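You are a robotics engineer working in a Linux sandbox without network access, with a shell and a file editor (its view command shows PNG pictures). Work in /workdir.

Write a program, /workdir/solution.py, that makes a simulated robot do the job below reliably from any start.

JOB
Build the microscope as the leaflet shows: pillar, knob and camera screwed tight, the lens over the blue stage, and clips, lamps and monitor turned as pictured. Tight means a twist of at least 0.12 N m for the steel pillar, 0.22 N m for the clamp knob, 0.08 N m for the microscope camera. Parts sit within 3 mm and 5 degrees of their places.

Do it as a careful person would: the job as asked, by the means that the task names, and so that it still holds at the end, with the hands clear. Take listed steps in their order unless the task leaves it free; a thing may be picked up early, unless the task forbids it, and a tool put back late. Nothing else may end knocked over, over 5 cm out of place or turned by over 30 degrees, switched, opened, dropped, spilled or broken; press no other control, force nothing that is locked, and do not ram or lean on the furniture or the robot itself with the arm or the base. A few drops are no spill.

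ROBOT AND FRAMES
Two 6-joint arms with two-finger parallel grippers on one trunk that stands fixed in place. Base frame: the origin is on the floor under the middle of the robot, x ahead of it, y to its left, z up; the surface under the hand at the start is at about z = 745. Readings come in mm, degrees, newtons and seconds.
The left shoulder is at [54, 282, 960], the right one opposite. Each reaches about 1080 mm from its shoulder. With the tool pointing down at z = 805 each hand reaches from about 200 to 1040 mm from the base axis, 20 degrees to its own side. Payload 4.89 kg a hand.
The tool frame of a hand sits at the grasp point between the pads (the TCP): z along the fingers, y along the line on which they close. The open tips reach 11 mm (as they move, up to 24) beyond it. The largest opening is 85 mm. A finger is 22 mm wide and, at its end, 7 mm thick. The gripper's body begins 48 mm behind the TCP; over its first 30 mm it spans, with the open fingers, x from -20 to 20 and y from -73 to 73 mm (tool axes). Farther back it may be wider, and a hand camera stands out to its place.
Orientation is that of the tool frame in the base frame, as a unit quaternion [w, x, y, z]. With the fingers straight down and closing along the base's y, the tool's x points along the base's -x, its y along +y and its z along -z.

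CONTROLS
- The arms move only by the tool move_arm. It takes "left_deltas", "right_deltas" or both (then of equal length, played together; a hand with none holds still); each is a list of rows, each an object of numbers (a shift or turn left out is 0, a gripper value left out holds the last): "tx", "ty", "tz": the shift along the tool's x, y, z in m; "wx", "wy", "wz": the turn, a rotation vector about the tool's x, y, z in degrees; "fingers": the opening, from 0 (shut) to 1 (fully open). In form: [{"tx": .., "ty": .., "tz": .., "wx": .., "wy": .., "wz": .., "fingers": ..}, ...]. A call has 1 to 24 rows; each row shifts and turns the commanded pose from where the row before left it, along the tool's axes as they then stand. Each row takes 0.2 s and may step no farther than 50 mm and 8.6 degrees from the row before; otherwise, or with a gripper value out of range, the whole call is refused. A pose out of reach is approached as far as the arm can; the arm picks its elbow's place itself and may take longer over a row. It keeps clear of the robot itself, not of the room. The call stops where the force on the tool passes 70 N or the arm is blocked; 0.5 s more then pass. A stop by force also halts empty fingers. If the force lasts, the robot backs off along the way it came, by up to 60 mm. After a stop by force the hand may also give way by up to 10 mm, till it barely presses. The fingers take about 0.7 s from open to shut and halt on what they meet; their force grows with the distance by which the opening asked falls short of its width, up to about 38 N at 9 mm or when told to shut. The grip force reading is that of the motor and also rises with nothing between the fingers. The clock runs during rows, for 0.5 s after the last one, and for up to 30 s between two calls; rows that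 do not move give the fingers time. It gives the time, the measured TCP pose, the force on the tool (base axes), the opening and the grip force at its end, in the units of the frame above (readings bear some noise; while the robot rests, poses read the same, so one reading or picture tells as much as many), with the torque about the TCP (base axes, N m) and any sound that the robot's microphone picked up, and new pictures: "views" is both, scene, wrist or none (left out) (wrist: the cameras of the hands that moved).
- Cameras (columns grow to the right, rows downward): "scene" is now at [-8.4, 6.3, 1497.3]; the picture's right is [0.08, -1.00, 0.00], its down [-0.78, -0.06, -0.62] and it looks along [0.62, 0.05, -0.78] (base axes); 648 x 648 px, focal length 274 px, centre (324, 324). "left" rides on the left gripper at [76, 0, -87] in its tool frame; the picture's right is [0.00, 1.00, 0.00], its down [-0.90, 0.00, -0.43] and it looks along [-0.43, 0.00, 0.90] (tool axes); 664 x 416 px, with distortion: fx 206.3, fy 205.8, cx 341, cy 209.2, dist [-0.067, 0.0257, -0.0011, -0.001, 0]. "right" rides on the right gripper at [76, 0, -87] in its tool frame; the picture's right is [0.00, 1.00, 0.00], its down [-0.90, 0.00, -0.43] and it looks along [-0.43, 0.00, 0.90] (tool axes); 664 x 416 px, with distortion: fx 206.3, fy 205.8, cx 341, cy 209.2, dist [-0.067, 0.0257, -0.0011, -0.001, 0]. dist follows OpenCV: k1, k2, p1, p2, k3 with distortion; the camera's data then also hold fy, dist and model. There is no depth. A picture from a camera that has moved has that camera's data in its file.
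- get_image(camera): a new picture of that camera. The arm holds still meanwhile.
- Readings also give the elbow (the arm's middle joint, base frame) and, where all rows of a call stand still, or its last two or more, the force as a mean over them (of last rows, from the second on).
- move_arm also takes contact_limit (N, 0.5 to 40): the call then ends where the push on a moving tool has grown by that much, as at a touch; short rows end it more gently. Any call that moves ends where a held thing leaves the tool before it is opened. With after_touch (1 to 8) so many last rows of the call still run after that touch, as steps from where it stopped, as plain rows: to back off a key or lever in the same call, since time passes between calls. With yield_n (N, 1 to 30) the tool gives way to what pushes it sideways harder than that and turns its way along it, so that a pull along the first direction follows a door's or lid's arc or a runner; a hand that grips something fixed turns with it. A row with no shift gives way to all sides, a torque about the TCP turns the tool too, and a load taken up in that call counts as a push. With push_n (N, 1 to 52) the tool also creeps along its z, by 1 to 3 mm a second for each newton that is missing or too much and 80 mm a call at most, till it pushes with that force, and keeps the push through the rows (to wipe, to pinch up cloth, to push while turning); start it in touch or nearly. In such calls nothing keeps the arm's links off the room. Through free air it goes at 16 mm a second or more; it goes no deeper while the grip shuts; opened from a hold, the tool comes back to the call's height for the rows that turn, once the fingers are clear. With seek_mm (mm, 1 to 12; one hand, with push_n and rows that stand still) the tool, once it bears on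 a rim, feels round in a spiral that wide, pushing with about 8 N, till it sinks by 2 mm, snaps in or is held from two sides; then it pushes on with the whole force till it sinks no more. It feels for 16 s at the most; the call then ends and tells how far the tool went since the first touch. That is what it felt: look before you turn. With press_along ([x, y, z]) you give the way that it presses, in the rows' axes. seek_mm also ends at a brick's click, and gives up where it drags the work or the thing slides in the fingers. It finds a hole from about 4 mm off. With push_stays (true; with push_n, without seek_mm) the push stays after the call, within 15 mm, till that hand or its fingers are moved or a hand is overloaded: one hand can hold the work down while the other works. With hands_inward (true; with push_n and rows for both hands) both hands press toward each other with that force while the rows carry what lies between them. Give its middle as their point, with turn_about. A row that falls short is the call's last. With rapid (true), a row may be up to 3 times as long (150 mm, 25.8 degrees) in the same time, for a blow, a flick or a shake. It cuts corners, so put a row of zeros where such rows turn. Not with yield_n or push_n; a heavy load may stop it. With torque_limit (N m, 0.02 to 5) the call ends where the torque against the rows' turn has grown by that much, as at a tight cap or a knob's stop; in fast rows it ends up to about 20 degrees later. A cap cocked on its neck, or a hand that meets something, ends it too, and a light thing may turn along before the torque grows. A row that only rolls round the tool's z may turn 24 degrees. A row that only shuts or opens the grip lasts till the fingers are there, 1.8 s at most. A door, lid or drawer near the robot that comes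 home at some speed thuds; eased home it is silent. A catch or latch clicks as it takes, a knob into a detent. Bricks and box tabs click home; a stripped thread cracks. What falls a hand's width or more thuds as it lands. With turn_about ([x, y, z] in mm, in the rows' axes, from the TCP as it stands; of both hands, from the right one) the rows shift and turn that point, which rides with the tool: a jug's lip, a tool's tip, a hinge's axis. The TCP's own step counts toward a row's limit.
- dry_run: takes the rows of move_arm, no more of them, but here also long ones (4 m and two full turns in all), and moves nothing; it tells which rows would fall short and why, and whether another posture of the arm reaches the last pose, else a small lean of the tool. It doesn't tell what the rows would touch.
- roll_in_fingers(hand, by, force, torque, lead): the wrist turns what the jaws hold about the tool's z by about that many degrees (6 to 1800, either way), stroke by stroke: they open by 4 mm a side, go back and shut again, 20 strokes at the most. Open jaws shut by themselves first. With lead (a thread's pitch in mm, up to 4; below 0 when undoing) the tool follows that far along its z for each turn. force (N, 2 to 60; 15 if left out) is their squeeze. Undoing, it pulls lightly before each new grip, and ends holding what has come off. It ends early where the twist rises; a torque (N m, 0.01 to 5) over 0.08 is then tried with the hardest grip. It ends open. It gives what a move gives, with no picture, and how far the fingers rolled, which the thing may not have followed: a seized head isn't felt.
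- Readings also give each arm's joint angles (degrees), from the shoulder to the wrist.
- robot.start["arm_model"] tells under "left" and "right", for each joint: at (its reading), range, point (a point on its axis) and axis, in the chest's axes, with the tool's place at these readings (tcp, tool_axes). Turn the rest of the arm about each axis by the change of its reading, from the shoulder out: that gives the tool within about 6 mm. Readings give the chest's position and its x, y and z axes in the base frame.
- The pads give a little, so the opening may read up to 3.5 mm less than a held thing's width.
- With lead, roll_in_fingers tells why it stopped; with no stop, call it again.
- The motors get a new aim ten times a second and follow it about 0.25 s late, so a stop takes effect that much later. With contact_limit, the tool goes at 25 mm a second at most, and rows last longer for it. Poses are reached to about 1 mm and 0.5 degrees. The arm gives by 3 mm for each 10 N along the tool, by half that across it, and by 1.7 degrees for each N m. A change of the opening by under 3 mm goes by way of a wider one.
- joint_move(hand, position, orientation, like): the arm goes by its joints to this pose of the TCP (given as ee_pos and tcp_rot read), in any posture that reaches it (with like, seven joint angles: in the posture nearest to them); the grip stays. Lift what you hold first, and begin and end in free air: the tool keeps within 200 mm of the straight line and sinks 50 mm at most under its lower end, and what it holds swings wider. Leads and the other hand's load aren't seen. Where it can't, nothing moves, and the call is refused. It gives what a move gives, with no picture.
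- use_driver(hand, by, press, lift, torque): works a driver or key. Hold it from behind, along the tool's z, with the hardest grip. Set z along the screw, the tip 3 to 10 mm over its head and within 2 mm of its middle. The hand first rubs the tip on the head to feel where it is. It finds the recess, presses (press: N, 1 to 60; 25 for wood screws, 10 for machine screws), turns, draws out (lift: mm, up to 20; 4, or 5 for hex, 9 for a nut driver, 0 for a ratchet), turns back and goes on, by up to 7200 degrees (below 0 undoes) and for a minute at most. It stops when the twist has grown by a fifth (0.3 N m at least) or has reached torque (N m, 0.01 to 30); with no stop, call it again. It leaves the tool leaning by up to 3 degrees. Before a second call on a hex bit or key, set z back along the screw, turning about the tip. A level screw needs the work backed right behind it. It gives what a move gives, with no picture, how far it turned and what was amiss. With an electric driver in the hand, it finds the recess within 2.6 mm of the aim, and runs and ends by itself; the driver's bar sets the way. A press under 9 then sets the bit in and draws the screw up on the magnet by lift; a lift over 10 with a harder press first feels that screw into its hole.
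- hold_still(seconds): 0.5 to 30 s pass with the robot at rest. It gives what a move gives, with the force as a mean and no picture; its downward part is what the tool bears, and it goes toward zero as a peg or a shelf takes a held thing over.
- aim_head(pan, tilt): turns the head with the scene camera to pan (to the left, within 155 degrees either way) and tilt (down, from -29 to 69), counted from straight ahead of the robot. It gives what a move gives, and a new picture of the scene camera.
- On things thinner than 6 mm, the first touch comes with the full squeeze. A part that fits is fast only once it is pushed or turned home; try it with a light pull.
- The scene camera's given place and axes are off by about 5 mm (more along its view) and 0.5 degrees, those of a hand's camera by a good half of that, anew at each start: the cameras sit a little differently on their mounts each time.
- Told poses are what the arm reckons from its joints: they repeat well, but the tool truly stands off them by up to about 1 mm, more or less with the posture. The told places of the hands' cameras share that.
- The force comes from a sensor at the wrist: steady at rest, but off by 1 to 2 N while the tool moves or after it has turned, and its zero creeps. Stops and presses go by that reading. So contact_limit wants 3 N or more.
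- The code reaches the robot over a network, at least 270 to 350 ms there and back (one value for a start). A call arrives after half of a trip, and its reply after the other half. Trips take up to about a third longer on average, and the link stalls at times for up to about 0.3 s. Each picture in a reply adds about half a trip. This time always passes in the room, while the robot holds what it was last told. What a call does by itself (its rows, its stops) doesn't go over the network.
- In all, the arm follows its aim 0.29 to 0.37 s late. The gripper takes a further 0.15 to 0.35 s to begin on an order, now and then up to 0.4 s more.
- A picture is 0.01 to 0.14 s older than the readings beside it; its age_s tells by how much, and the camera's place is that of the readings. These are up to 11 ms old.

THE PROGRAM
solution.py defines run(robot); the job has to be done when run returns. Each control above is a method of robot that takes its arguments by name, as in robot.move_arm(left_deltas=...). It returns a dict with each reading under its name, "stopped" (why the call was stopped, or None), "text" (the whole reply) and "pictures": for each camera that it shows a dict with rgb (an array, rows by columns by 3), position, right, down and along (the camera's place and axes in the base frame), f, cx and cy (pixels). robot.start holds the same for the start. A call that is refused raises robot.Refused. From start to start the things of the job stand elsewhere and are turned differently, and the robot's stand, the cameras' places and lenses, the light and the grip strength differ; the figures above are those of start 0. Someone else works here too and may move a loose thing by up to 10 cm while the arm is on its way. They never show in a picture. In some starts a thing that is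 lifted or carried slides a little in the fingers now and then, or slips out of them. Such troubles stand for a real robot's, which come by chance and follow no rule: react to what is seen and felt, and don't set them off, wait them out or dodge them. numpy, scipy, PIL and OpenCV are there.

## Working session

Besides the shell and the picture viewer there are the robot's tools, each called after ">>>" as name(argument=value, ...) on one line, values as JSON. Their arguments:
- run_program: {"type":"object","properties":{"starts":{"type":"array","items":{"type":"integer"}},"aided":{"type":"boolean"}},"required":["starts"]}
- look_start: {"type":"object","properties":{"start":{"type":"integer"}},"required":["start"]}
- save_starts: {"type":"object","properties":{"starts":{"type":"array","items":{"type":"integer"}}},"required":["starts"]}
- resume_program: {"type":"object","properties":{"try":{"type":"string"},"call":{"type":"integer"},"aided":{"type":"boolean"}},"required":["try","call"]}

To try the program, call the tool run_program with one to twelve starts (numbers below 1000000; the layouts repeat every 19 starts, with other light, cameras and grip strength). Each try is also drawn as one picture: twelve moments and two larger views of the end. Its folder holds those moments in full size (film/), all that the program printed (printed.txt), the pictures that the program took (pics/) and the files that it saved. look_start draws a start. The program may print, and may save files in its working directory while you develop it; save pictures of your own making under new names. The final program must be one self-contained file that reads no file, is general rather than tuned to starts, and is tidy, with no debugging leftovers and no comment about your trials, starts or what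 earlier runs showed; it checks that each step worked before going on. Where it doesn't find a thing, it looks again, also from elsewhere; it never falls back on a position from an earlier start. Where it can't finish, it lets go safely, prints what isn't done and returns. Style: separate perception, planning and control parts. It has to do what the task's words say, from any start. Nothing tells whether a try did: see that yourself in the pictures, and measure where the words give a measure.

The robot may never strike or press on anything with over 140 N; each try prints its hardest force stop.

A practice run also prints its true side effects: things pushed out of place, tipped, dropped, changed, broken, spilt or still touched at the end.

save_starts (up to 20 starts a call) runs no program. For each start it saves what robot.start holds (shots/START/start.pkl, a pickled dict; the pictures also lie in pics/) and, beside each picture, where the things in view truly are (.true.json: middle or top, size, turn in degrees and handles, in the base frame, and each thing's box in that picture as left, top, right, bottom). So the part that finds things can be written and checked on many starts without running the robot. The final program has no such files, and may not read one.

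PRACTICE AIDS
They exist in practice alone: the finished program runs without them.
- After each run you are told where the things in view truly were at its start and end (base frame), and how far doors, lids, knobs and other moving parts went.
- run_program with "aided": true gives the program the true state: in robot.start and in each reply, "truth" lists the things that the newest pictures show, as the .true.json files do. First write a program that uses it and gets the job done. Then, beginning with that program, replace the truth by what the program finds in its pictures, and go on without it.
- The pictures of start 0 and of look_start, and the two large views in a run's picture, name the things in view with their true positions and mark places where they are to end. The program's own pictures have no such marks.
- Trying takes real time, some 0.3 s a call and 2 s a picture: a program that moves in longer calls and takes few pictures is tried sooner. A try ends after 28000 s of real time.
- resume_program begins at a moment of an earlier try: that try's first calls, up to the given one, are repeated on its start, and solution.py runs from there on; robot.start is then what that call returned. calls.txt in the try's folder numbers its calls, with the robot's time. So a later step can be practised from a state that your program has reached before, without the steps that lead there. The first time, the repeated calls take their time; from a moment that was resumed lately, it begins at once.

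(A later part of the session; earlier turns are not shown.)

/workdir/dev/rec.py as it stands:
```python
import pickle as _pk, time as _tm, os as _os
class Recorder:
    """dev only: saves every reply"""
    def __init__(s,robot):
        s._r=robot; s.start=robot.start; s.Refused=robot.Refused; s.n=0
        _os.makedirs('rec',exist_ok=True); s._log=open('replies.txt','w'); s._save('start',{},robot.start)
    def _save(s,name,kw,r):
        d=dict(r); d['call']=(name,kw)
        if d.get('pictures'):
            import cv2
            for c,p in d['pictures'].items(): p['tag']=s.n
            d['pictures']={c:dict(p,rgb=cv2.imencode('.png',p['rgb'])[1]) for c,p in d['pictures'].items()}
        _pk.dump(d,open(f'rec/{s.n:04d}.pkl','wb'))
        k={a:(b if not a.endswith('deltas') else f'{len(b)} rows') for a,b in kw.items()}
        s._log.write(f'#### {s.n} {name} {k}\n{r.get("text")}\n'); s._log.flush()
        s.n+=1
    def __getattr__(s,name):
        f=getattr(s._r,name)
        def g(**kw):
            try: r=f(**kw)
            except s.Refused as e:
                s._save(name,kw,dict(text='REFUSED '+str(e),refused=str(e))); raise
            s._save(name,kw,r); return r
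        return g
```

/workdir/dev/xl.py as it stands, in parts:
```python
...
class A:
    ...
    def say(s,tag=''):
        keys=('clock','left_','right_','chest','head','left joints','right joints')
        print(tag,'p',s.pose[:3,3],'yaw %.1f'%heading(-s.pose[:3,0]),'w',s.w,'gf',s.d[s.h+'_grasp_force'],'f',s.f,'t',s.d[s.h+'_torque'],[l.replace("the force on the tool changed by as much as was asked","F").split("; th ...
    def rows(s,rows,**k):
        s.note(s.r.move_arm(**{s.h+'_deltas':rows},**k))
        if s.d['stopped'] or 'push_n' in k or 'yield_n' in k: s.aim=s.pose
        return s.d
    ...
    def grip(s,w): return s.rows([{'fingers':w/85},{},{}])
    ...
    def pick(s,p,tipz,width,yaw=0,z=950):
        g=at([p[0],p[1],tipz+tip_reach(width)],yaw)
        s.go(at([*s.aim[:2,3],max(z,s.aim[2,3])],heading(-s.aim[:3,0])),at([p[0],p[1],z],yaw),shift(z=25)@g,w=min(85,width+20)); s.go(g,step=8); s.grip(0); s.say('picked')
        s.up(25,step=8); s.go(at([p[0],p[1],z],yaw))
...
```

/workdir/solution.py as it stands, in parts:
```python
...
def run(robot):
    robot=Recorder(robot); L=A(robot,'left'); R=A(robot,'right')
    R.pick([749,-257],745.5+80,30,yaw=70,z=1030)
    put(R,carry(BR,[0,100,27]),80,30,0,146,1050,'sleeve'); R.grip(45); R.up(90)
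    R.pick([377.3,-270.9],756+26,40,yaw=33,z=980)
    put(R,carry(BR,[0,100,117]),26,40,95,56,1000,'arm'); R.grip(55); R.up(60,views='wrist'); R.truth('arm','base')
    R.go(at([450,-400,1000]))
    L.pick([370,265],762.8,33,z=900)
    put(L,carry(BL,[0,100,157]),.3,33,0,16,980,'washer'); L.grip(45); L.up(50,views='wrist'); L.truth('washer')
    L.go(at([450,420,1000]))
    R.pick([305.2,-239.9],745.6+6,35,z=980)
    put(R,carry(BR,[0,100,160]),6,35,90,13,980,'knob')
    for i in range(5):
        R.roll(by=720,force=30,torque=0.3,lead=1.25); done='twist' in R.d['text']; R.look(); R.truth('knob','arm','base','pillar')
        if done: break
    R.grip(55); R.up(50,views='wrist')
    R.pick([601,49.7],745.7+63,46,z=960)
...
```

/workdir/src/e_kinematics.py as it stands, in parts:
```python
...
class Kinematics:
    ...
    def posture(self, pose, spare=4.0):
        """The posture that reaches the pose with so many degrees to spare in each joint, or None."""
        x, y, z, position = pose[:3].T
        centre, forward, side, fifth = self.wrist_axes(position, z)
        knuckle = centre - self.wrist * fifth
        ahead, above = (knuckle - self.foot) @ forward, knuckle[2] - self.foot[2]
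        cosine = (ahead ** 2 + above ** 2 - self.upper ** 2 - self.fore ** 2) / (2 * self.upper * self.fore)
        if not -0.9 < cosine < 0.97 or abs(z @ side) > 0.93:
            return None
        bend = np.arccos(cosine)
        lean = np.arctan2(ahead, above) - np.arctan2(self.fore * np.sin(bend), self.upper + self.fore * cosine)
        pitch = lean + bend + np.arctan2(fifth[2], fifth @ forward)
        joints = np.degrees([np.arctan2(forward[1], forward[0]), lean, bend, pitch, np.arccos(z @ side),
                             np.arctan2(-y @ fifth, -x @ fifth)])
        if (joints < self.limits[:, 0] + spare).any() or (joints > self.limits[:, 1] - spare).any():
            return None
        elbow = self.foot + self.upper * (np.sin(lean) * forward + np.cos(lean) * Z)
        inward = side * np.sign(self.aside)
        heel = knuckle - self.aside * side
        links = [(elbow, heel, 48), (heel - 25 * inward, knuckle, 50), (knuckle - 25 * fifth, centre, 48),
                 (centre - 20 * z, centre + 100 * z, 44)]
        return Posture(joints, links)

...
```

```bash
cd /workdir; head -4 runs/008_start0/printed.txt | cut -c1-200; grep '^####' runs/008_start0/replies.txt | sed -n '22,27p' | cut -c1-80; tail -1 runs/008_start0/calls.txt; sed -i 's/-0.9 < cosine < 0.97/abs(cosine) < 0.97/' src/e_kinematics.py; python3 - <<'E'
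L=open('solution.py').read().split('\n')
del L[11:16]
s='\n'.join(L).replace("L.pick([370,265],762.8,33","L.pick([370,265],760.5,33").replace("[0,100,157]),.3,33","[0,100,157]),0,33")
open('solution.py','w').write(s); print('\n'.join(L[9:13]))
s=open('dev/xl.py').read()
s=s.replace("s.grip(0); s.say('picked')","s.rows([{'fingers':max(0,width+d)/85} for d in (12,6,2,-2,-6,-12,-12,-12)]); s.say('picked')")
open('dev/xl.py','w').write(s)
E
```

```text
picked p [ 750.1 -256.3  849.1] yaw 70.2 w 30.1 gf 38.0 f [ 0.  -0.3 -0.4] t [0.04, -0.01, 0.0] []
sleeve left 129.2 p [ 345.7   13.5 1005.8] yaw 0.2 w 30.1 gf 37.7 f [-0.1  0.   0.7] t [-0.01, -0.01, -0.01] ['stopped in row 9 (right hand): F']
   T [('spacer sleeve', [345.0, 14.0, 947.0], 0.0, 1, [902.0, 992.0])]
seek left 48.8 p [347.   13.  925.4] yaw 0.2 w 30.1 gf 37.9 f [-0.7  0.  -0.4] t [0.03, -0.02, 0.01] ['the right tool went since the first touch: [1.3, -0.7, -80.1]']
#### 21 move_arm {'right_deltas': '24 rows', 'contact_limit': 5}
#### 22 move_arm {'right_deltas': '23 rows', 'contact_limit': 5, 'views': 'wrist
#### 23 move_arm {'right_deltas': '3 rows'}
#### 24 move_arm {'right_deltas': '2 rows', 'views': 'wrist'}
#### 25 move_arm {'right_deltas': '20 rows'}
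#### 26 move_arm {'left_deltas': '9 rows'}
103 415.9 s move_arm
    robot=Recorder(robot); L=A(robot,'left'); R=A(robot,'right')
    R.pick([749,-257],745.5+80,30,yaw=70,z=1030)
    put(L,carry(BL,[0,100,157]),.3,33,0,16,980,'washer'); L.grip(45); L.up(50,views='wrist'); L.truth('washer')
    L.go(at([450,420,1000]))
```

```bash
cd /workdir; python3 - <<'E'
s=open('solution.py').read()
s=s.replace("    R.pick([749,-257],745.5+80,30,yaw=70,z=1030)\n","    L.pick([370,265],760.5,33,z=900)\n")
open('solution.py','w').write(s)
E
```

```text
(no output)
```

>>> resume_program(try="008_start0", call=89, aided=true)

```text
start 0: the program ran to its end; ended at 942 s after 93 calls; force stops 0; side effects: none; picture: runs/009_start0/film.png
truly, at the start (base frame, mm): microscope base middle [422.0, 20.0, 764.0], turned 95.0 degrees; stage plate middle [370.0, 370.0, 766.0], turned -90.0 degrees; stage clip middle [394.0, 164.0, 754.0], turned -58.0 degrees; spot lamp middle [375.0, 480.0, 753.0], turned -110.0 degrees; stage clip middle [531.0, 511.0, 754.0], turned 78.0 degrees; spot lamp middle [434.0, 430.0, 762.0], turned -109.0 degrees; spacer sleeve middle [749.0, -257.0, 790.0], turned 70.0 degrees; focus arm middle [432.0, -298.0, 775.0], turned 33.0 degrees; brass washer middle [370.0, 265.0, 764.0], turned -90.0 degrees; zoom lens middle [601.0, 50.0, 791.0], turned 62.0 degrees; small monitor middle [572.0, 325.0, 814.0], turned -90.0 degrees; steel pillar middle [560.0, -140.0, 828.0], turned -90.0 degrees; clamp knob middle [306.0, -240.0, 754.0], turned 84.0 degrees; microscope camera middle [647.0, -199.0, 767.0], turned 100.0 degrees; parts board middle [462.0, -225.0, 756.0], turned -90.0 degrees; microscope leaflet middle [769.0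, 50.0, 878.0], turned -90.0 degrees
truly, at the end (base frame, mm): microscope base middle [422.0, 20.0, 764.0], turned 95.0 degrees; stage plate middle [446.0, 21.0, 767.0], turned -175.0 degrees; stage clip middle [442.0, 59.0, 773.0], turned -86.0 degrees; spot lamp middle [375.0, 480.0, 753.0], turned -110.0 degrees; stage clip middle [531.0, 511.0, 754.0], turned 78.0 degrees; spot lamp middle [434.0, 430.0, 762.0], turned -109.0 degrees; spacer sleeve middle [346.0, 13.0, 817.0], turned 0.0 degrees; focus arm middle [395.0, 48.0, 882.0], turned 95.0 degrees; brass washer middle [346.0, 13.0, 903.0], turned -91.0 degrees; zoom lens middle [446.0, 22.0, 870.0], turned 46.0 degrees; small monitor middle [340.0, 91.0, 935.0], turned 95.0 degrees; steel pillar middle [346.0, 13.0, 845.0], turned 1.0 degrees; clamp knob middle [346.0, 13.0, 914.0], turned 148.0 degrees; microscope camera middle [446.0, 22.0, 935.0], turned 96.0 degrees; parts board middle [463.0, -225.0, 756.0], turned -90.0 degrees; peg board middle [462.0, 315.0, 759.0], turned -90.0 degrees
ens', [445.0, 22.0, 870.0], 62.0, 0, [824.0, 916.0])]
picked p [ 649.4 -199.4  783. ] yaw 8.9 w 44.0 gf 36.8 f [0.2 0.  0.6] t [0.02, 0.05, -0.01] []
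camera left 3.1 p [ 519.3 -439.9  783. ] yaw -90.1 w 44.0 gf 36.7 f [-0.2  0.   0.1] t [-0.03, -0.09, 0.01] ['stopped in row 14 (right hand): F']
   T [('microscope camera', [519.0, -438.0, 767.0], 0.0, 90, [745.0, 789.0])]
tilted p [ 519.6 -448.8  776.2] yaw -90.1 w 44.0 gf 37.3 f [ 0.5  0.3 -1.1] t [0.07, 0.05, 0.03] []
   T [('microscope camera', [519.0, -441.0, 768.0], 0.0, 0, [745.0, 791.0])]
[ 518.82 -440.76  745.6 ] -0.17662501576466558
picked p [ 519.3 -441.1  791.7] yaw -0.0 w 44.0 gf 36.5 f [ 1.1 -0.6  1.5] t [0.04, 0.16, -0.05] []
camera left 1.4 p [444.6  22.6 960.4] yaw 94.9 w 44.0 gf 37.1 f [-0.3 -0.5  0.7] t [0.01, -0.02, 0.02] ['stopped in row 13 (right hand): F']
   T [('microscope camera', [445.0, 22.0, 937.0], 95.0, 0, [914.0, 960.0])]
roll p [445.4  22.3 959.5] yaw -84.6 w 65.1 gf 0.1 f [-1.6  2.7 -4.3] t [-0.31, -0.24, 0.11] ['fingers rolled: 720.0', 'strokes: 5']
   T [('microscope base', [422.0, 20.0, 764.0], 95.0, 0, [745.0, 784.0]), ('focus arm', [395.0, 48.0, 882.0], 95.0, 0, [861.0, 902.0]), ('zoom lens', [445.0, 23.0, 870.0], 28.0, 0, [823.0, 916.0]), ('microscope camera', [445.0, 23.0, 935.0], 95.0, 0, [912.0, 958.0])]
roll p [445.7  22.2 959.6] yaw -84.9 w 65.1 gf 0.2 f [-2.3  2.5 -3.8] t [-0.3, -0.32, 0.11] ['fingers rolled: 720.0', 'strokes: 5']
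   T [('microscope base', [422.0, 20.0, 764.0], 95.0, 0, [745.0, 784.0]), ('focus arm', [395.0, 48.0, 882.0], 95.0, 0, [861.0, 902.0]), ('zoom lens', [445.0, 22.0, 870.0], 43.0, 0, [823.0, 916.0]), ('microscope camera', [445.0, 22.0, 935.0], 95.0, 0, [911.0, 958.0])]
roll p [446.2  22.6 960.6] yaw -84.4 w 65.1 gf 0.1 f [-2.2  2.6 -4.5] t [-0.29, -0.33, 0.1] ['fingers rolled: 720.0', 'strokes: 5']
   T [('microscope base', [422.0, 20.0, 764.0], 95.0, 0, [745.0, 784.0]), ('focus arm', [395.0, 48.0, 882.0], 95.0, 0, [861.0, 902.0]), ('zoom lens', [446.0, 22.0, 870.0], 46.0, 0, [823.0, 916.0]), ('microscope camera', [446.0, 22.0, 934.0], 96.0, 0, [911.0, 958.0])]
picked p [571.3 325.  873.7] yaw -89.8 w 16.1 gf 37.5 f [-1.2  4.3 -0.6] t [-0.63, -0.18, -0.03] []
monitor left -0.7 p [340.   91.  994.5] yaw 94.9 w 16.1 gf 37.3 f [-0.1  0.1  0.1] t [0.0, -0.02, 0.01] ['stopped in row 3 (left hand): F']
   T [('small monitor', [340.0, 91.0, 935.0], 95.0, 0, [876.0, 994.0])]
   T [('small monitor', [340.0, 91.0, 935.0], 95.0, 0, [876.0, 994.0])]
```

```bash
cd /workdir && ls && ls src dev runs && wc -l src/*.py dev/*.py && cat src/a_geometry.py
```

```text
dev
pics
runs
shots
solution.py
src
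start0
tab.py
dev:
S.py
__pycache__
ba.py
e1.py
e2.py
e3.py
ld.py
lib0.py
meas.py
mont.py
rec.py
vw.py
xl.py

runs:
002_start1
003_start0
004_start0
005_start0
006_start0
007_start0
008_start0
009_start0

src:
a_geometry.py
b_kit.py
c_fit.py
e_kinematics.py
  279 src/a_geometry.py
   28 src/b_kit.py
  166 src/c_fit.py
   79 src/e_kinematics.py
   31 dev/S.py
   44 dev/ba.py
   14 dev/e1.py
   30 dev/e2.py
   33 dev/e3.py
    9 dev/ld.py
   40 dev/lib0.py
   64 dev/meas.py
   19 dev/mont.py
   24 dev/rec.py
   42 dev/vw.py
   49 dev/xl.py
  951 total
"""Builds the board microscope of the leaflet with two arms.

Parts of the file: geometry and shapes, perception, planning, control, and the job itself.
Lengths are in mm, angles in degrees, poses are 4 x 4 matrices.
"""
import itertools
from dataclasses import dataclass, field
from functools import lru_cache

import cv2
import numpy as np
from scipy import ndimage
from scipy.spatial import cKDTree
from scipy.spatial.transform import Rotation

# ======================================================================================
# Geometry
# ======================================================================================

X, Y, Z = np.eye(3)
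ORIGIN = np.zeros(3)


def unit(v):
    v = np.asarray(v, float)
    return v / np.maximum(np.linalg.norm(v, axis=-1, keepdims=True), 1e-9)


def norm(v):
    return float(np.linalg.norm(v))


def shift(x=0.0, y=0.0, z=0.0):
    pose = np.eye(4)
    pose[:3, 3] = x, y, z
    return pose


def turn(rotvec, about=ORIGIN):
    """The turn by a rotation vector in degrees about a point."""
    pose = np.eye(4)
    pose[:3, :3] = cv2.Rodrigues(np.radians(np.asarray(rotvec, float)))[0]
    pose[:3, 3] = about - pose[:3, :3] @ about
    return pose


def frame(x, z, origin):
    """The pose with this z axis whose x axis is nearest to the given one."""
    z = unit(z)
    y = unit(np.cross(z, x))
    pose = np.eye(4)
    pose[:3] = np.column_stack([np.cross(y, z), y, z, origin])
    return pose


def inverse(pose):
    out = np.eye(4)
    out[:3, :3] = pose[:3, :3].T
    out[:3, 3] = -pose[:3, :3].T @ pose[:3, 3]
    return out


def carry(pose, points):
    return np.asarray(points, float) @ pose[:3, :3].T + pose[:3, 3]


def rotvec_of(pose):
    return Rotation.from_matrix(pose[:3, :3]).as_rotvec(degrees=True)


def angle_between(a, b):
    return float(np.degrees(np.arccos(np.clip(unit(a) @ unit(b), -1, 1))))


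def heading(v):
    return float(np.degrees(np.arctan2(v[1], v[0])))


def wrap(angle, period=360.0):
    return (angle + period / 2) % period - period / 2


def gap(a, b):
    """Distance and angle between two poses."""
    return norm(a[:3, 3] - b[:3, 3]), norm(rotvec_of(inverse(a) @ b))


def swing(a, b, about=ORIGIN):
    """The smallest turn that takes direction a to direction b."""
    return turn(unit(np.cross(a, b)) * angle_between(a, b), about)


def between(a, b, step, angle):
    """Evenly spaced poses after a, up to and including b."""
    length, swept = gap(a, b)
    count = max(1, int(np.ceil(max(length / step, swept / angle) - 1e-6)))
    spin = rotvec_of(inverse(a) @ b)
    return [shift(*(b[:3, 3] - a[:3, 3]) * t) @ a @ turn(spin * t) for t in np.arange(1, count + 1) / count]


# ======================================================================================
# Shapes
# ======================================================================================

def fractions(length, spacing, least=1):
    count = max(least, int(length / spacing + 0.37))
    return (np.arange(count) + 0.5) / count


def line_edge(a, b, spacing, r0=0.0, r1=0.0, facing=ORIGIN):
    """Edge samples as rows of point, tangent, radius of the rounding, and the way that a rounded corner faces."""
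    t = fractions(norm(b - a), spacing)[:, None]
    return np.vstack([np.hstack([a + t * (b - a), 0 * t + side * unit(b - a), r0 + t * (r1 - r0), 0 * t + facing])
                      for side in ((1, -1) if r0 else (1,))])


def circle_edge(pose, radius, spacing):
    a = 2 * np.pi * fractions(2 * np.pi * radius, spacing, 8)[:, None]
    u, v = pose[:3, 0], pose[:3, 1]
    points = pose[:3, 3] + radius * (u * np.cos(a) + v * np.sin(a))
    return np.hstack([points, v * np.cos(a) - u * np.sin(a), np.zeros((len(a), 4))])


@dataclass
class Rod:
    """A cylinder or cone from a to b, possibly bored. `rims` tells which of its ends show an edge."""
    a: tuple
    b: tuple
    radius: float
    colour: str = None
    end_radius: float = None
    bore: float = 0.0
    rims: str = "ab"

    def __post_init__(self):
        self.a, self.b = np.array(self.a, float), np.array(self.b, float)
        self.end_radius = self.end_radius or self.radius
        self.length = norm(self.b - self.a)
        axis = unit(self.b - self.a)
        self.pose = frame(X if abs(axis[0]) < 0.9 else Y, axis, self.a)

    def planes(self):
        axis = self.pose[:3, 2]
        a = np.arange(14)[:, None] * 2 * np.pi / 14
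        out = self.pose[:3, 0] * np.cos(a) + self.pose[:3, 1] * np.sin(a)
        sides = unit(out - axis * (self.end_radius - self.radius) / self.length)
        return np.vstack([sides, -axis, axis]), np.vstack([self.a + out * self.radius * 0.978, self.a, self.b])

    def edges(self, spacing):
        rows = [line_edge(self.a, self.b, spacing, self.radius, self.end_radius)]
        for end, height, radius in (("a", 0, self.radius), ("b", self.length, self.end_radius)):
            if end in self.rims:
                rows += [circle_edge(self.pose @ shift(z=height), r, spacing) for r in (radius, self.bore) if r]
        return np.vstack(rows)

    def skin(self, spacing):
        steps = np.linspace(0, 1, int(self.length / spacing) + 2)
        rings = [(t * self.length, self.radius + t * (self.end_radius - self.radius)) for t in steps]
        for height, radius in (rings[0], rings[-1]):
            rings += [(height, self.bore + t * (radius - self.bore)) for t in fractions(radius - self.bore, spacing)]
        return np.vstack([circle_edge(self.pose @ shift(z=h), r, spacing)[:, :3] for h, r in rings])


@dataclass
class Block:
    """A box over three ranges. `soft` rounds all of its edges, `corner` the upright ones alone."""
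    x: tuple
    y: tuple
    z: tuple
    colour: str = None
    soft: float = 0.0
    corner: float = 0.0
    pose: np.ndarray = field(default_factory=lambda: np.eye(4))

    def __post_init__(self):
        ranges = np.sort(np.array([self.x, self.y, self.z], float))
        self.half = (ranges[:, 1] - ranges[:, 0]) / 2
        self.pose = self.pose @ shift(*ranges.mean(1))

    def planes(self):
        normals = np.vstack([np.eye(3), -np.eye(3)])
        points = normals * (self.half - 0.3 * self.soft)
        if self.corner:
            signs = np.array([(i, j, 0) for i in (-1, 1) for j in (-1, 1)])
            normals = np.vstack([normals, unit(signs)])
            points = np.vstack([points, signs * (self.half - 0.33 * self.corner)])
        return normals @ self.pose[:3, :3].T, carry(self.pose, points)

    def edges(self, spacing):
        core, rows = self.half - self.soft, []
        inner = self.half - [self.corner, self.corner, self.soft] if self.corner else core
        for k, axis in enumerate(np.eye(3)):
            half, radius = (inner, self.corner) if self.corner and k == 2 else (core, self.soft)
            for signs in itertools.product((-1, 1), repeat=2):
                side = np.insert(signs, k, 0)
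                a, b = carry(self.pose, [side * half - axis * inner, side * half + axis * inner])
                rows.append(line_edge(a, b, spacing, radius, radius, self.pose[:3, :3] @ unit(side)))
        return np.vstack(rows)

    def skin(self, spacing):
        steps = [np.linspace(-1, 1, int(2 * h / spacing) + 2) for h in self.half]
        grid = np.stack(np.meshgrid(*steps), -1).reshape(-1, 3)
        return carry(self.pose, grid[np.abs(grid).max(1) == 1] * self.half)


def post(z0, z1, radius, colour=None, at=(0, 0), **options):
    return Rod((*at, z0), (*at, z1), radius, colour, **options)


class Shape:
    """A union of convex solids, with samples of its edges and of its skin."""

    def __init__(self, solids, spacing=2.0):
        self.solids = solids
        planes = [solid.planes() for solid in solids]
        most = max(len(normals) for normals, _ in planes)
        self.normals = np.array([np.resize(n, (most, 3)) for n, _ in planes], np.float32)
        self.offsets = np.array([np.resize((n * p).sum(1), most) for n, p in planes], np.float32)
        self.edges = np.vstack([solid.edges(spacing) for solid in solids])
        skins = [solid.skin(2 * spacing) for solid in solids]
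        self.skin = np.vstack(skins)
        self.colours = np.concatenate([[solid.colour or ""] * len(s) for solid, s in zip(solids, skins)])
        self.low, self.high = self.skin.min(0), self.skin.max(0)
        self.middle = (self.low + self.high) / 2
        self.reach = np.linalg.norm(self.skin - self.middle, axis=1).max()

    def heights(self, points):
        """How far each point lies outside each plane: solids by planes by points."""
        return self.normals @ np.asarray(points, np.float32).T - self.offsets[:, :, None]

    def distance(self, points):
        return self.heights(points).max(1).min(0)

    def hides(self, points, eye, margin=-0.25):
        """Whether the shape, grown by the margin, lies between each point and the eye."""
        near, far = self.heights(points) - margin, self.heights(eye[None]) - margin
        slope = near - far
        slope[np.abs(slope) < 1e-6] = 1e-6
        crossing = near / slope
        enter = np.where(slope > 0, crossing, 0).max(1)
        leave = np.where(slope < 0, crossing, 1).min(1)
        return (np.maximum(enter, 0) < np.minimum(leave, 1)).any(0)

    def outline(self, eye):
        """Points and tangents of all edges as they lie for this eye, hidden ones included."""
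        points, tangents, radii, facing = np.split(self.edges, [3, 6, 7], axis=1)
        sight = eye - points
        sight -= tangents * (sight * tangents).sum(1, keepdims=True)
        lean = np.minimum(radii / np.maximum(np.linalg.norm(sight, axis=1, keepdims=True), 1e-6), 1)
        sight = unit(sight)
        out = sight * lean + np.cross(tangents, sight) * np.sqrt(1 - lean ** 2)
        real = (radii[:, 0] == 0) | (lean[:, 0] < 0.9) & ((out * facing).sum(1) >= 0.69 * (facing ** 2).sum(1))
        return (points + radii * out)[real], tangents[real]


@dataclass(eq=False)
class Body:
    """A shape at a pose."""
    shape: Shape
    pose: np.ndarray

    @property
    def middle(self):
        return carry(self.pose, self.shape.middle)

    def skin(self):
        return carry(self.pose, self.shape.skin)

    def distance(self, points):
        return self.shape.distance(carry(inverse(self.pose), points))

    def hides(self, points, eye, margin):
        sight = unit(points - eye)
        near = np.linalg.norm(np.cross(sight, self.middle - eye), axis=1) < self.shape.reach + margin
        hidden = np.zeros(len(points), bool)
        if near.any():
            back = inverse(self.pose)
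            hidden[near] = self.shape.hides(carry(back, points[near]), carry(back, eye), margin)
        return hidden
```

```bash
cd /workdir && cat src/b_kit.py src/c_fit.py src/e_kinematics.py
```

```text
def tip_reach(opening):
    """How far the finger tips stand beyond the TCP; they swing forward as they close."""
    return float(np.sqrt(57.5 ** 2 - (opening / 2 - 5.7) ** 2) - 32.8)


def link(a, b, half_width, half_thickness):
    a, b = np.array([0, *a]), np.array([0, *b])
    return Block((-half_width, half_width), (-half_thickness, half_thickness), (-4, norm(b - a) + 4),
                 pose=frame(X, b - a, a))


def pad_solids(opening):
    half, tip = opening / 2, tip_reach(opening)
    return [Block((-11, 11), (s * half, s * (half + 7.5)), (tip - 37.5, tip)) for s in (-1, 1)]


@lru_cache(maxsize=200)
def gripper_shape(opening):
    half, tip = opening / 2, tip_reach(opening)
    solids = pad_solids(opening) + [post(-142, -74, 39), Block((-30, 30), (-32, 32), (-75, -64))]
    for s in (-1, 1):
        solids += [Block((-7.5, 7.5), (s * (half + 7), s * (half + 14)), (tip - 44, tip - 7)),
                   Block((-10, 10), (s * (half + 2), s * (half + 28)), (tip - 57, tip - 44)),
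                   link((s * 13.2, -77.3), (s * (half + 7.5), tip - 44.5), 19.5, 6),
                   link((s * (56 + 0.08 * opening), -64 - 0.27 * opening), (s * (half + 25.5), tip - 51), 13.5, 7)]
    return Shape(solids, 2.0)


# ======================================================================================
# Perception: pictures and fitting shapes to their edges
# ======================================================================================

def told_pose(picture):
    return frame(picture["right"], picture["along"], picture["position"])


class Camera:
    """What is learnt about a camera: how it sits on its mount, and its colour balance."""

    def __init__(self):
        self.offset = np.eye(4)
        self.gains = np.ones(3, np.float32)


class View:
    """One picture with its camera's place, and the hand that shows in it, if any."""

    def __init__(self, picture, camera, hand=None):
        self.camera, self.hand = camera, hand
        self.rgb = picture["rgb"]
        self.told = told_pose(picture)
        self.focal = np.array([picture["f"], picture.get("fy", picture["f"])])
        self.centre = np.array([picture["cx"], picture["cy"]]) - 0.5
        self.distortion = np.array(picture.get("dist", np.zeros(5)), float)
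        smooth = cv2.GaussianBlur((self.rgb.astype(np.float32) / 255) ** 0.8, (0, 0), 0.6)
        self.slopes = [cv2.Scharr(smooth, -1, dx, 1 - dx, scale=255 / 32) for dx in (1, 0)]

    @property
    def pose(self):
        return self.told @ self.camera.offset

    @property
    def eye(self):
        return self.pose[:3, 3]

    def project(self, points):
        local = carry(inverse(self.pose), points)
        depth = np.maximum(local[..., 2], 1e-3)
        x, y = np.clip(local[..., 0] / depth, -3, 3), np.clip(local[..., 1] / depth, -3, 3)
        k1, k2, p1, p2, k3 = self.distortion
        r2 = x * x + y * y
        radial = 1 + r2 * (k1 + r2 * (k2 + r2 * k3))
        bent = np.stack([x * radial + 2 * p1 * x * y + p2 * (r2 + 2 * x * x),
                         y * radial + p1 * (r2 + 2 * y * y) + 2 * p2 * x * y], -1)
        return bent * self.focal + self.centre

    def frames(self, pixels, border=4):
        return ((pixels > border) & (pixels < np.array(self.rgb.shape[1::-1]) - 1 - border)).all(-1)

    def sees(self, points, others=()):
        """Whether the points are in the picture with neither the hand nor another body before them."""
        seen = self.frames(self.project(points))
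        for other, margin in [(self.hand, 1.2)] * (self.hand is not None) + [(o, -0.3) for o in others]:
            seen[seen] = ~other.hides(points[seen], self.eye, margin)
        return seen


def sample(image, pixels, mode=cv2.INTER_LINEAR):
    return cv2.remap(image, pixels.astype(np.float32), None, mode, borderMode=cv2.BORDER_REPLICATE)


class Outline:
    """The edges of a body that a view should show, and where it shows them."""

    def __init__(self, body, view, others=()):
        self.body, self.view = body, view
        eye = carry(inverse(body.pose), view.eye)
        points, tangents = body.shape.outline(eye)
        shown = ~body.shape.hides(points, eye)
        self.whole = int(shown.sum())
        shown[shown] = view.sees(carry(body.pose, points[shown]), others)
        self.local, self.tangents = points[shown], tangents[shown]
        self.count = len(self.local)
        if self.count:
            self.place()
            self.trust = self.clearness()

    def place(self):
        self.points = carry(self.body.pose, self.local)
        nudged = self.view.project(self.points + np.vstack([ORIGIN, 0.05 * np.eye(3)])[:, None])
        self.pixels = nudged[0]
        per_mm = (nudged[1:] - self.pixels) / 0.05
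        along = np.einsum("ink,ni->nk", per_mm, self.tangents @ self.body.pose[:3, :3].T)
        self.along = unit(along)
        self.across = self.along[:, ::-1] * [1, -1]
        self.pull = np.einsum("ink,nk->ni", per_mm, self.across)
        self.stretch = np.minimum(np.linalg.norm(along, axis=1) / (np.linalg.norm(self.pull, axis=1) + 1e-9), 1)

    def clearness(self):
        """Lower for an edge that runs so near beside another one that the two blur together."""
        first, second = cKDTree(self.pixels).query_pairs(4.0, output_type="ndarray").T
        apart = np.abs(((self.pixels[second] - self.pixels[first]) * self.across[first]).sum(1))
        beside = (np.abs((self.across[first] * self.across[second]).sum(1)) > 0.94) & (apart > 0.7) & (apart < 3.2)
        trust = np.ones(self.count)
        trust[first[beside]] = trust[second[beside]] = 0.2
        return trust

    def match(self, search):
        """Finds for each sample the likeliest edge within so many pixels across it."""
        self.place()
        steps = np.arange(-np.ceil(search) - 0.5, np.ceil(search) + 0.6, 0.5)
        grid = self.pixels[:, None] + steps[:, None] * self.across[:, None]
        gx, gy = (sample(slope, grid, cv2.INTER_CUBIC) for slope in self.view.slopes)
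        nx, ny = self.across.T.astype(np.float32)[:, :, None, None]
        strength = np.sqrt(((gx * nx + gy * ny) ** 2).sum(2))
        askew = ((gx * ny - gy * nx) ** 2).sum(2)
        quality = (strength ** 2 / (strength ** 2 + 4 * askew + 9))[:, 1:-1]
        before, here, after = strength[:, :-2], strength[:, 1:-1], strength[:, 2:]
        quality = quality * ((here >= before) & (here > after))
        best = (quality * here ** 0.3 * np.exp(-(steps[1:-1] / search) ** 2)).argmax(1)
        pick = np.arange(self.count), best
        bend = np.minimum(before[pick] - 2 * here[pick] + after[pick], -1e-6)
        self.miss = steps[best + 1] + 0.25 * np.clip((before[pick] - after[pick]) / bend, -1, 1)
        self.quality = quality[pick]
        self.weight = self.quality * self.trust * self.stretch / (1 + (self.miss / (0.3 * search)) ** 2)

    def rows(self, axes):
        """Pixels that each sample moves across its edge per mm and degree of the body's motion in these axes."""
        spin = np.radians(np.cross(self.points - axes[:3, 3], self.pull))
        return np.hstack([self.pull @ axes[:3, :3], spin @ axes[:3, :3]])


def outlines_of(body, views, others=()):
    return [outline for outline in (Outline(body, view, others) for view in views) if outline.count > 5]


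def agreement(body, views, others=(), slack=1.2):
    """The share of a body's edges that the views show where they should be."""
    found, total = 0.0, 4.0
    for outline in outlines_of(body, views, others):
        outline.match(2.0)
        counts = outline.stretch * np.sqrt(outline.trust)
        found += (counts * outline.quality * np.exp(-(outline.miss / slack) ** 2)).sum()
        total += counts.sum()
    return found / total


def twist(step):
    return shift(*step[:3]) @ turn(step[3:])


def fit(body, views, play, others=(), axes=None, searches=(5, 3, 2, 1.5)):
    """A copy of the body, moved till its edges lie on those of the views.

    `play` is how far it may plausibly shift along and turn about the axes (default: upright, at its middle).
    """
    axes = shift(*body.middle) if axes is None else axes
    stiffness = np.diag(1 / np.maximum(play, 1e-3) ** 2)
    moved, total = Body(body.shape, body.pose), np.zeros(6)
    for search in searches:
        outlines = outlines_of(moved, views, others)
        for _ in range(2):
            left, right = stiffness.copy(), -stiffness @ total
            for outline in outlines:
                outline.match(search)
                rows = outline.rows(axes)
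                weighted = rows.T * outline.weight / (0.5 * search) ** 2
                left += weighted @ rows
                right += weighted @ outline.miss
            total += np.linalg.solve(left, right)
            moved.pose = axes @ twist(total) @ inverse(axes) @ body.pose
    return moved


# ======================================================================================
# Planning: the arm's kinematics
# ======================================================================================

@dataclass
class Posture:
    joints: np.ndarray
    links: list

    @property
    def roll(self):
        return self.joints[5]


class Kinematics:
    """Closed-form postures of a six-joint arm with an offset wrist, elbow up.

    The last joint is counted as a roll: anticlockwise as seen from behind the tool.
    """

    def __init__(self, model, chest):
        points = np.array(model["point"])[[0, 1, 3, 4, 5, 6]] + chest
        axes = np.array(model["axis"])[[0, 1, 3, 4, 5, 6]]
        tcp, side = np.array(model["tcp"]) + chest, axes[1]
        self.limits = np.array(model["range"])[[0, 1, 3, 4, 5, 6]]
        self.foot = points[0]
        self.upper = norm(np.cross(points[2] - points[1], side))
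        self.fore = norm(np.cross(points[3] - points[2], side))
        self.aside = (points[4] - self.foot) @ side
        self.wrist = abs((tcp - points[3]) @ axes[4])
        self.hand = abs((tcp - points[4]) @ axes[5])

    def wrist_axes(self, position, z):
        """The wrist's centre, the forward and sideways axes of the arm's plane, and the fifth joint's axis."""
        centre = position - self.hand * z
        out = centre - self.foot
        bearing = np.arctan2(out[1], out[0]) - np.arcsin(np.clip(self.aside / norm(out[:2]), -1, 1))
        forward = np.array([np.cos(bearing), np.sin(bearing), 0])
        side = np.array([-forward[1], forward[0], 0])
        return centre, forward, side, unit(np.cross(z, side))

    def rolled(self, position, z, roll):
        return frame(-self.wrist_axes(position, z)[3], z, position) @ turn(-roll * Z)

    def posture(self, pose, spare=4.0):
        """The posture that reaches the pose with so many degrees to spare in each joint, or None."""
        x, y, z, position = pose[:3].T
        centre, forward, side, fifth = self.wrist_axes(position, z)
        knuckle = centre - self.wrist * fifth
        ahead, above = (knuckle - self.foot) @ forward, knuckle[2] - self.foot[2]
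        cosine = (ahead ** 2 + above ** 2 - self.upper ** 2 - self.fore ** 2) / (2 * self.upper * self.fore)
        if not abs(cosine) < 0.97 or abs(z @ side) > 0.93:
            return None
        bend = np.arccos(cosine)
        lean = np.arctan2(ahead, above) - np.arctan2(self.fore * np.sin(bend), self.upper + self.fore * cosine)
        pitch = lean + bend + np.arctan2(fifth[2], fifth @ forward)
        joints = np.degrees([np.arctan2(forward[1], forward[0]), lean, bend, pitch, np.arccos(z @ side),
                             np.arctan2(-y @ fifth, -x @ fifth)])
        if (joints < self.limits[:, 0] + spare).any() or (joints > self.limits[:, 1] - spare).any():
            return None
        elbow = self.foot + self.upper * (np.sin(lean) * forward + np.cos(lean) * Z)
        inward = side * np.sign(self.aside)
        heel = knuckle - self.aside * side
        links = [(elbow, heel, 48), (heel - 25 * inward, knuckle, 50), (knuckle - 25 * fifth, centre, 48),
                 (centre - 20 * z, centre + 100 * z, 44)]
        return Posture(joints, links)

    def route(self, start, goal, step=40.0, angle=7.5):
        """Poses along the straight line to the goal, turning the way that keeps the last joint in range."""
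        ends = [self.posture(pose, -10) for pose in (start, goal)]
        if None in ends:
            return None
        first, last = (posture.roll for posture in ends)
        tilt = rotvec_of(swing(start[:3, 2], goal[:3, 2]))
        count = int(max(gap(start, goal)[0] / step, (abs(last - first) + norm(tilt)) / angle)) + 1
        return [self.rolled(start[:3, 3] + t * (goal[:3, 3] - start[:3, 3]), turn(t * tilt)[:3, :3] @ start[:3, 2],
                            first + t * (last - first)) for t in np.arange(1, count + 1) / count]
```

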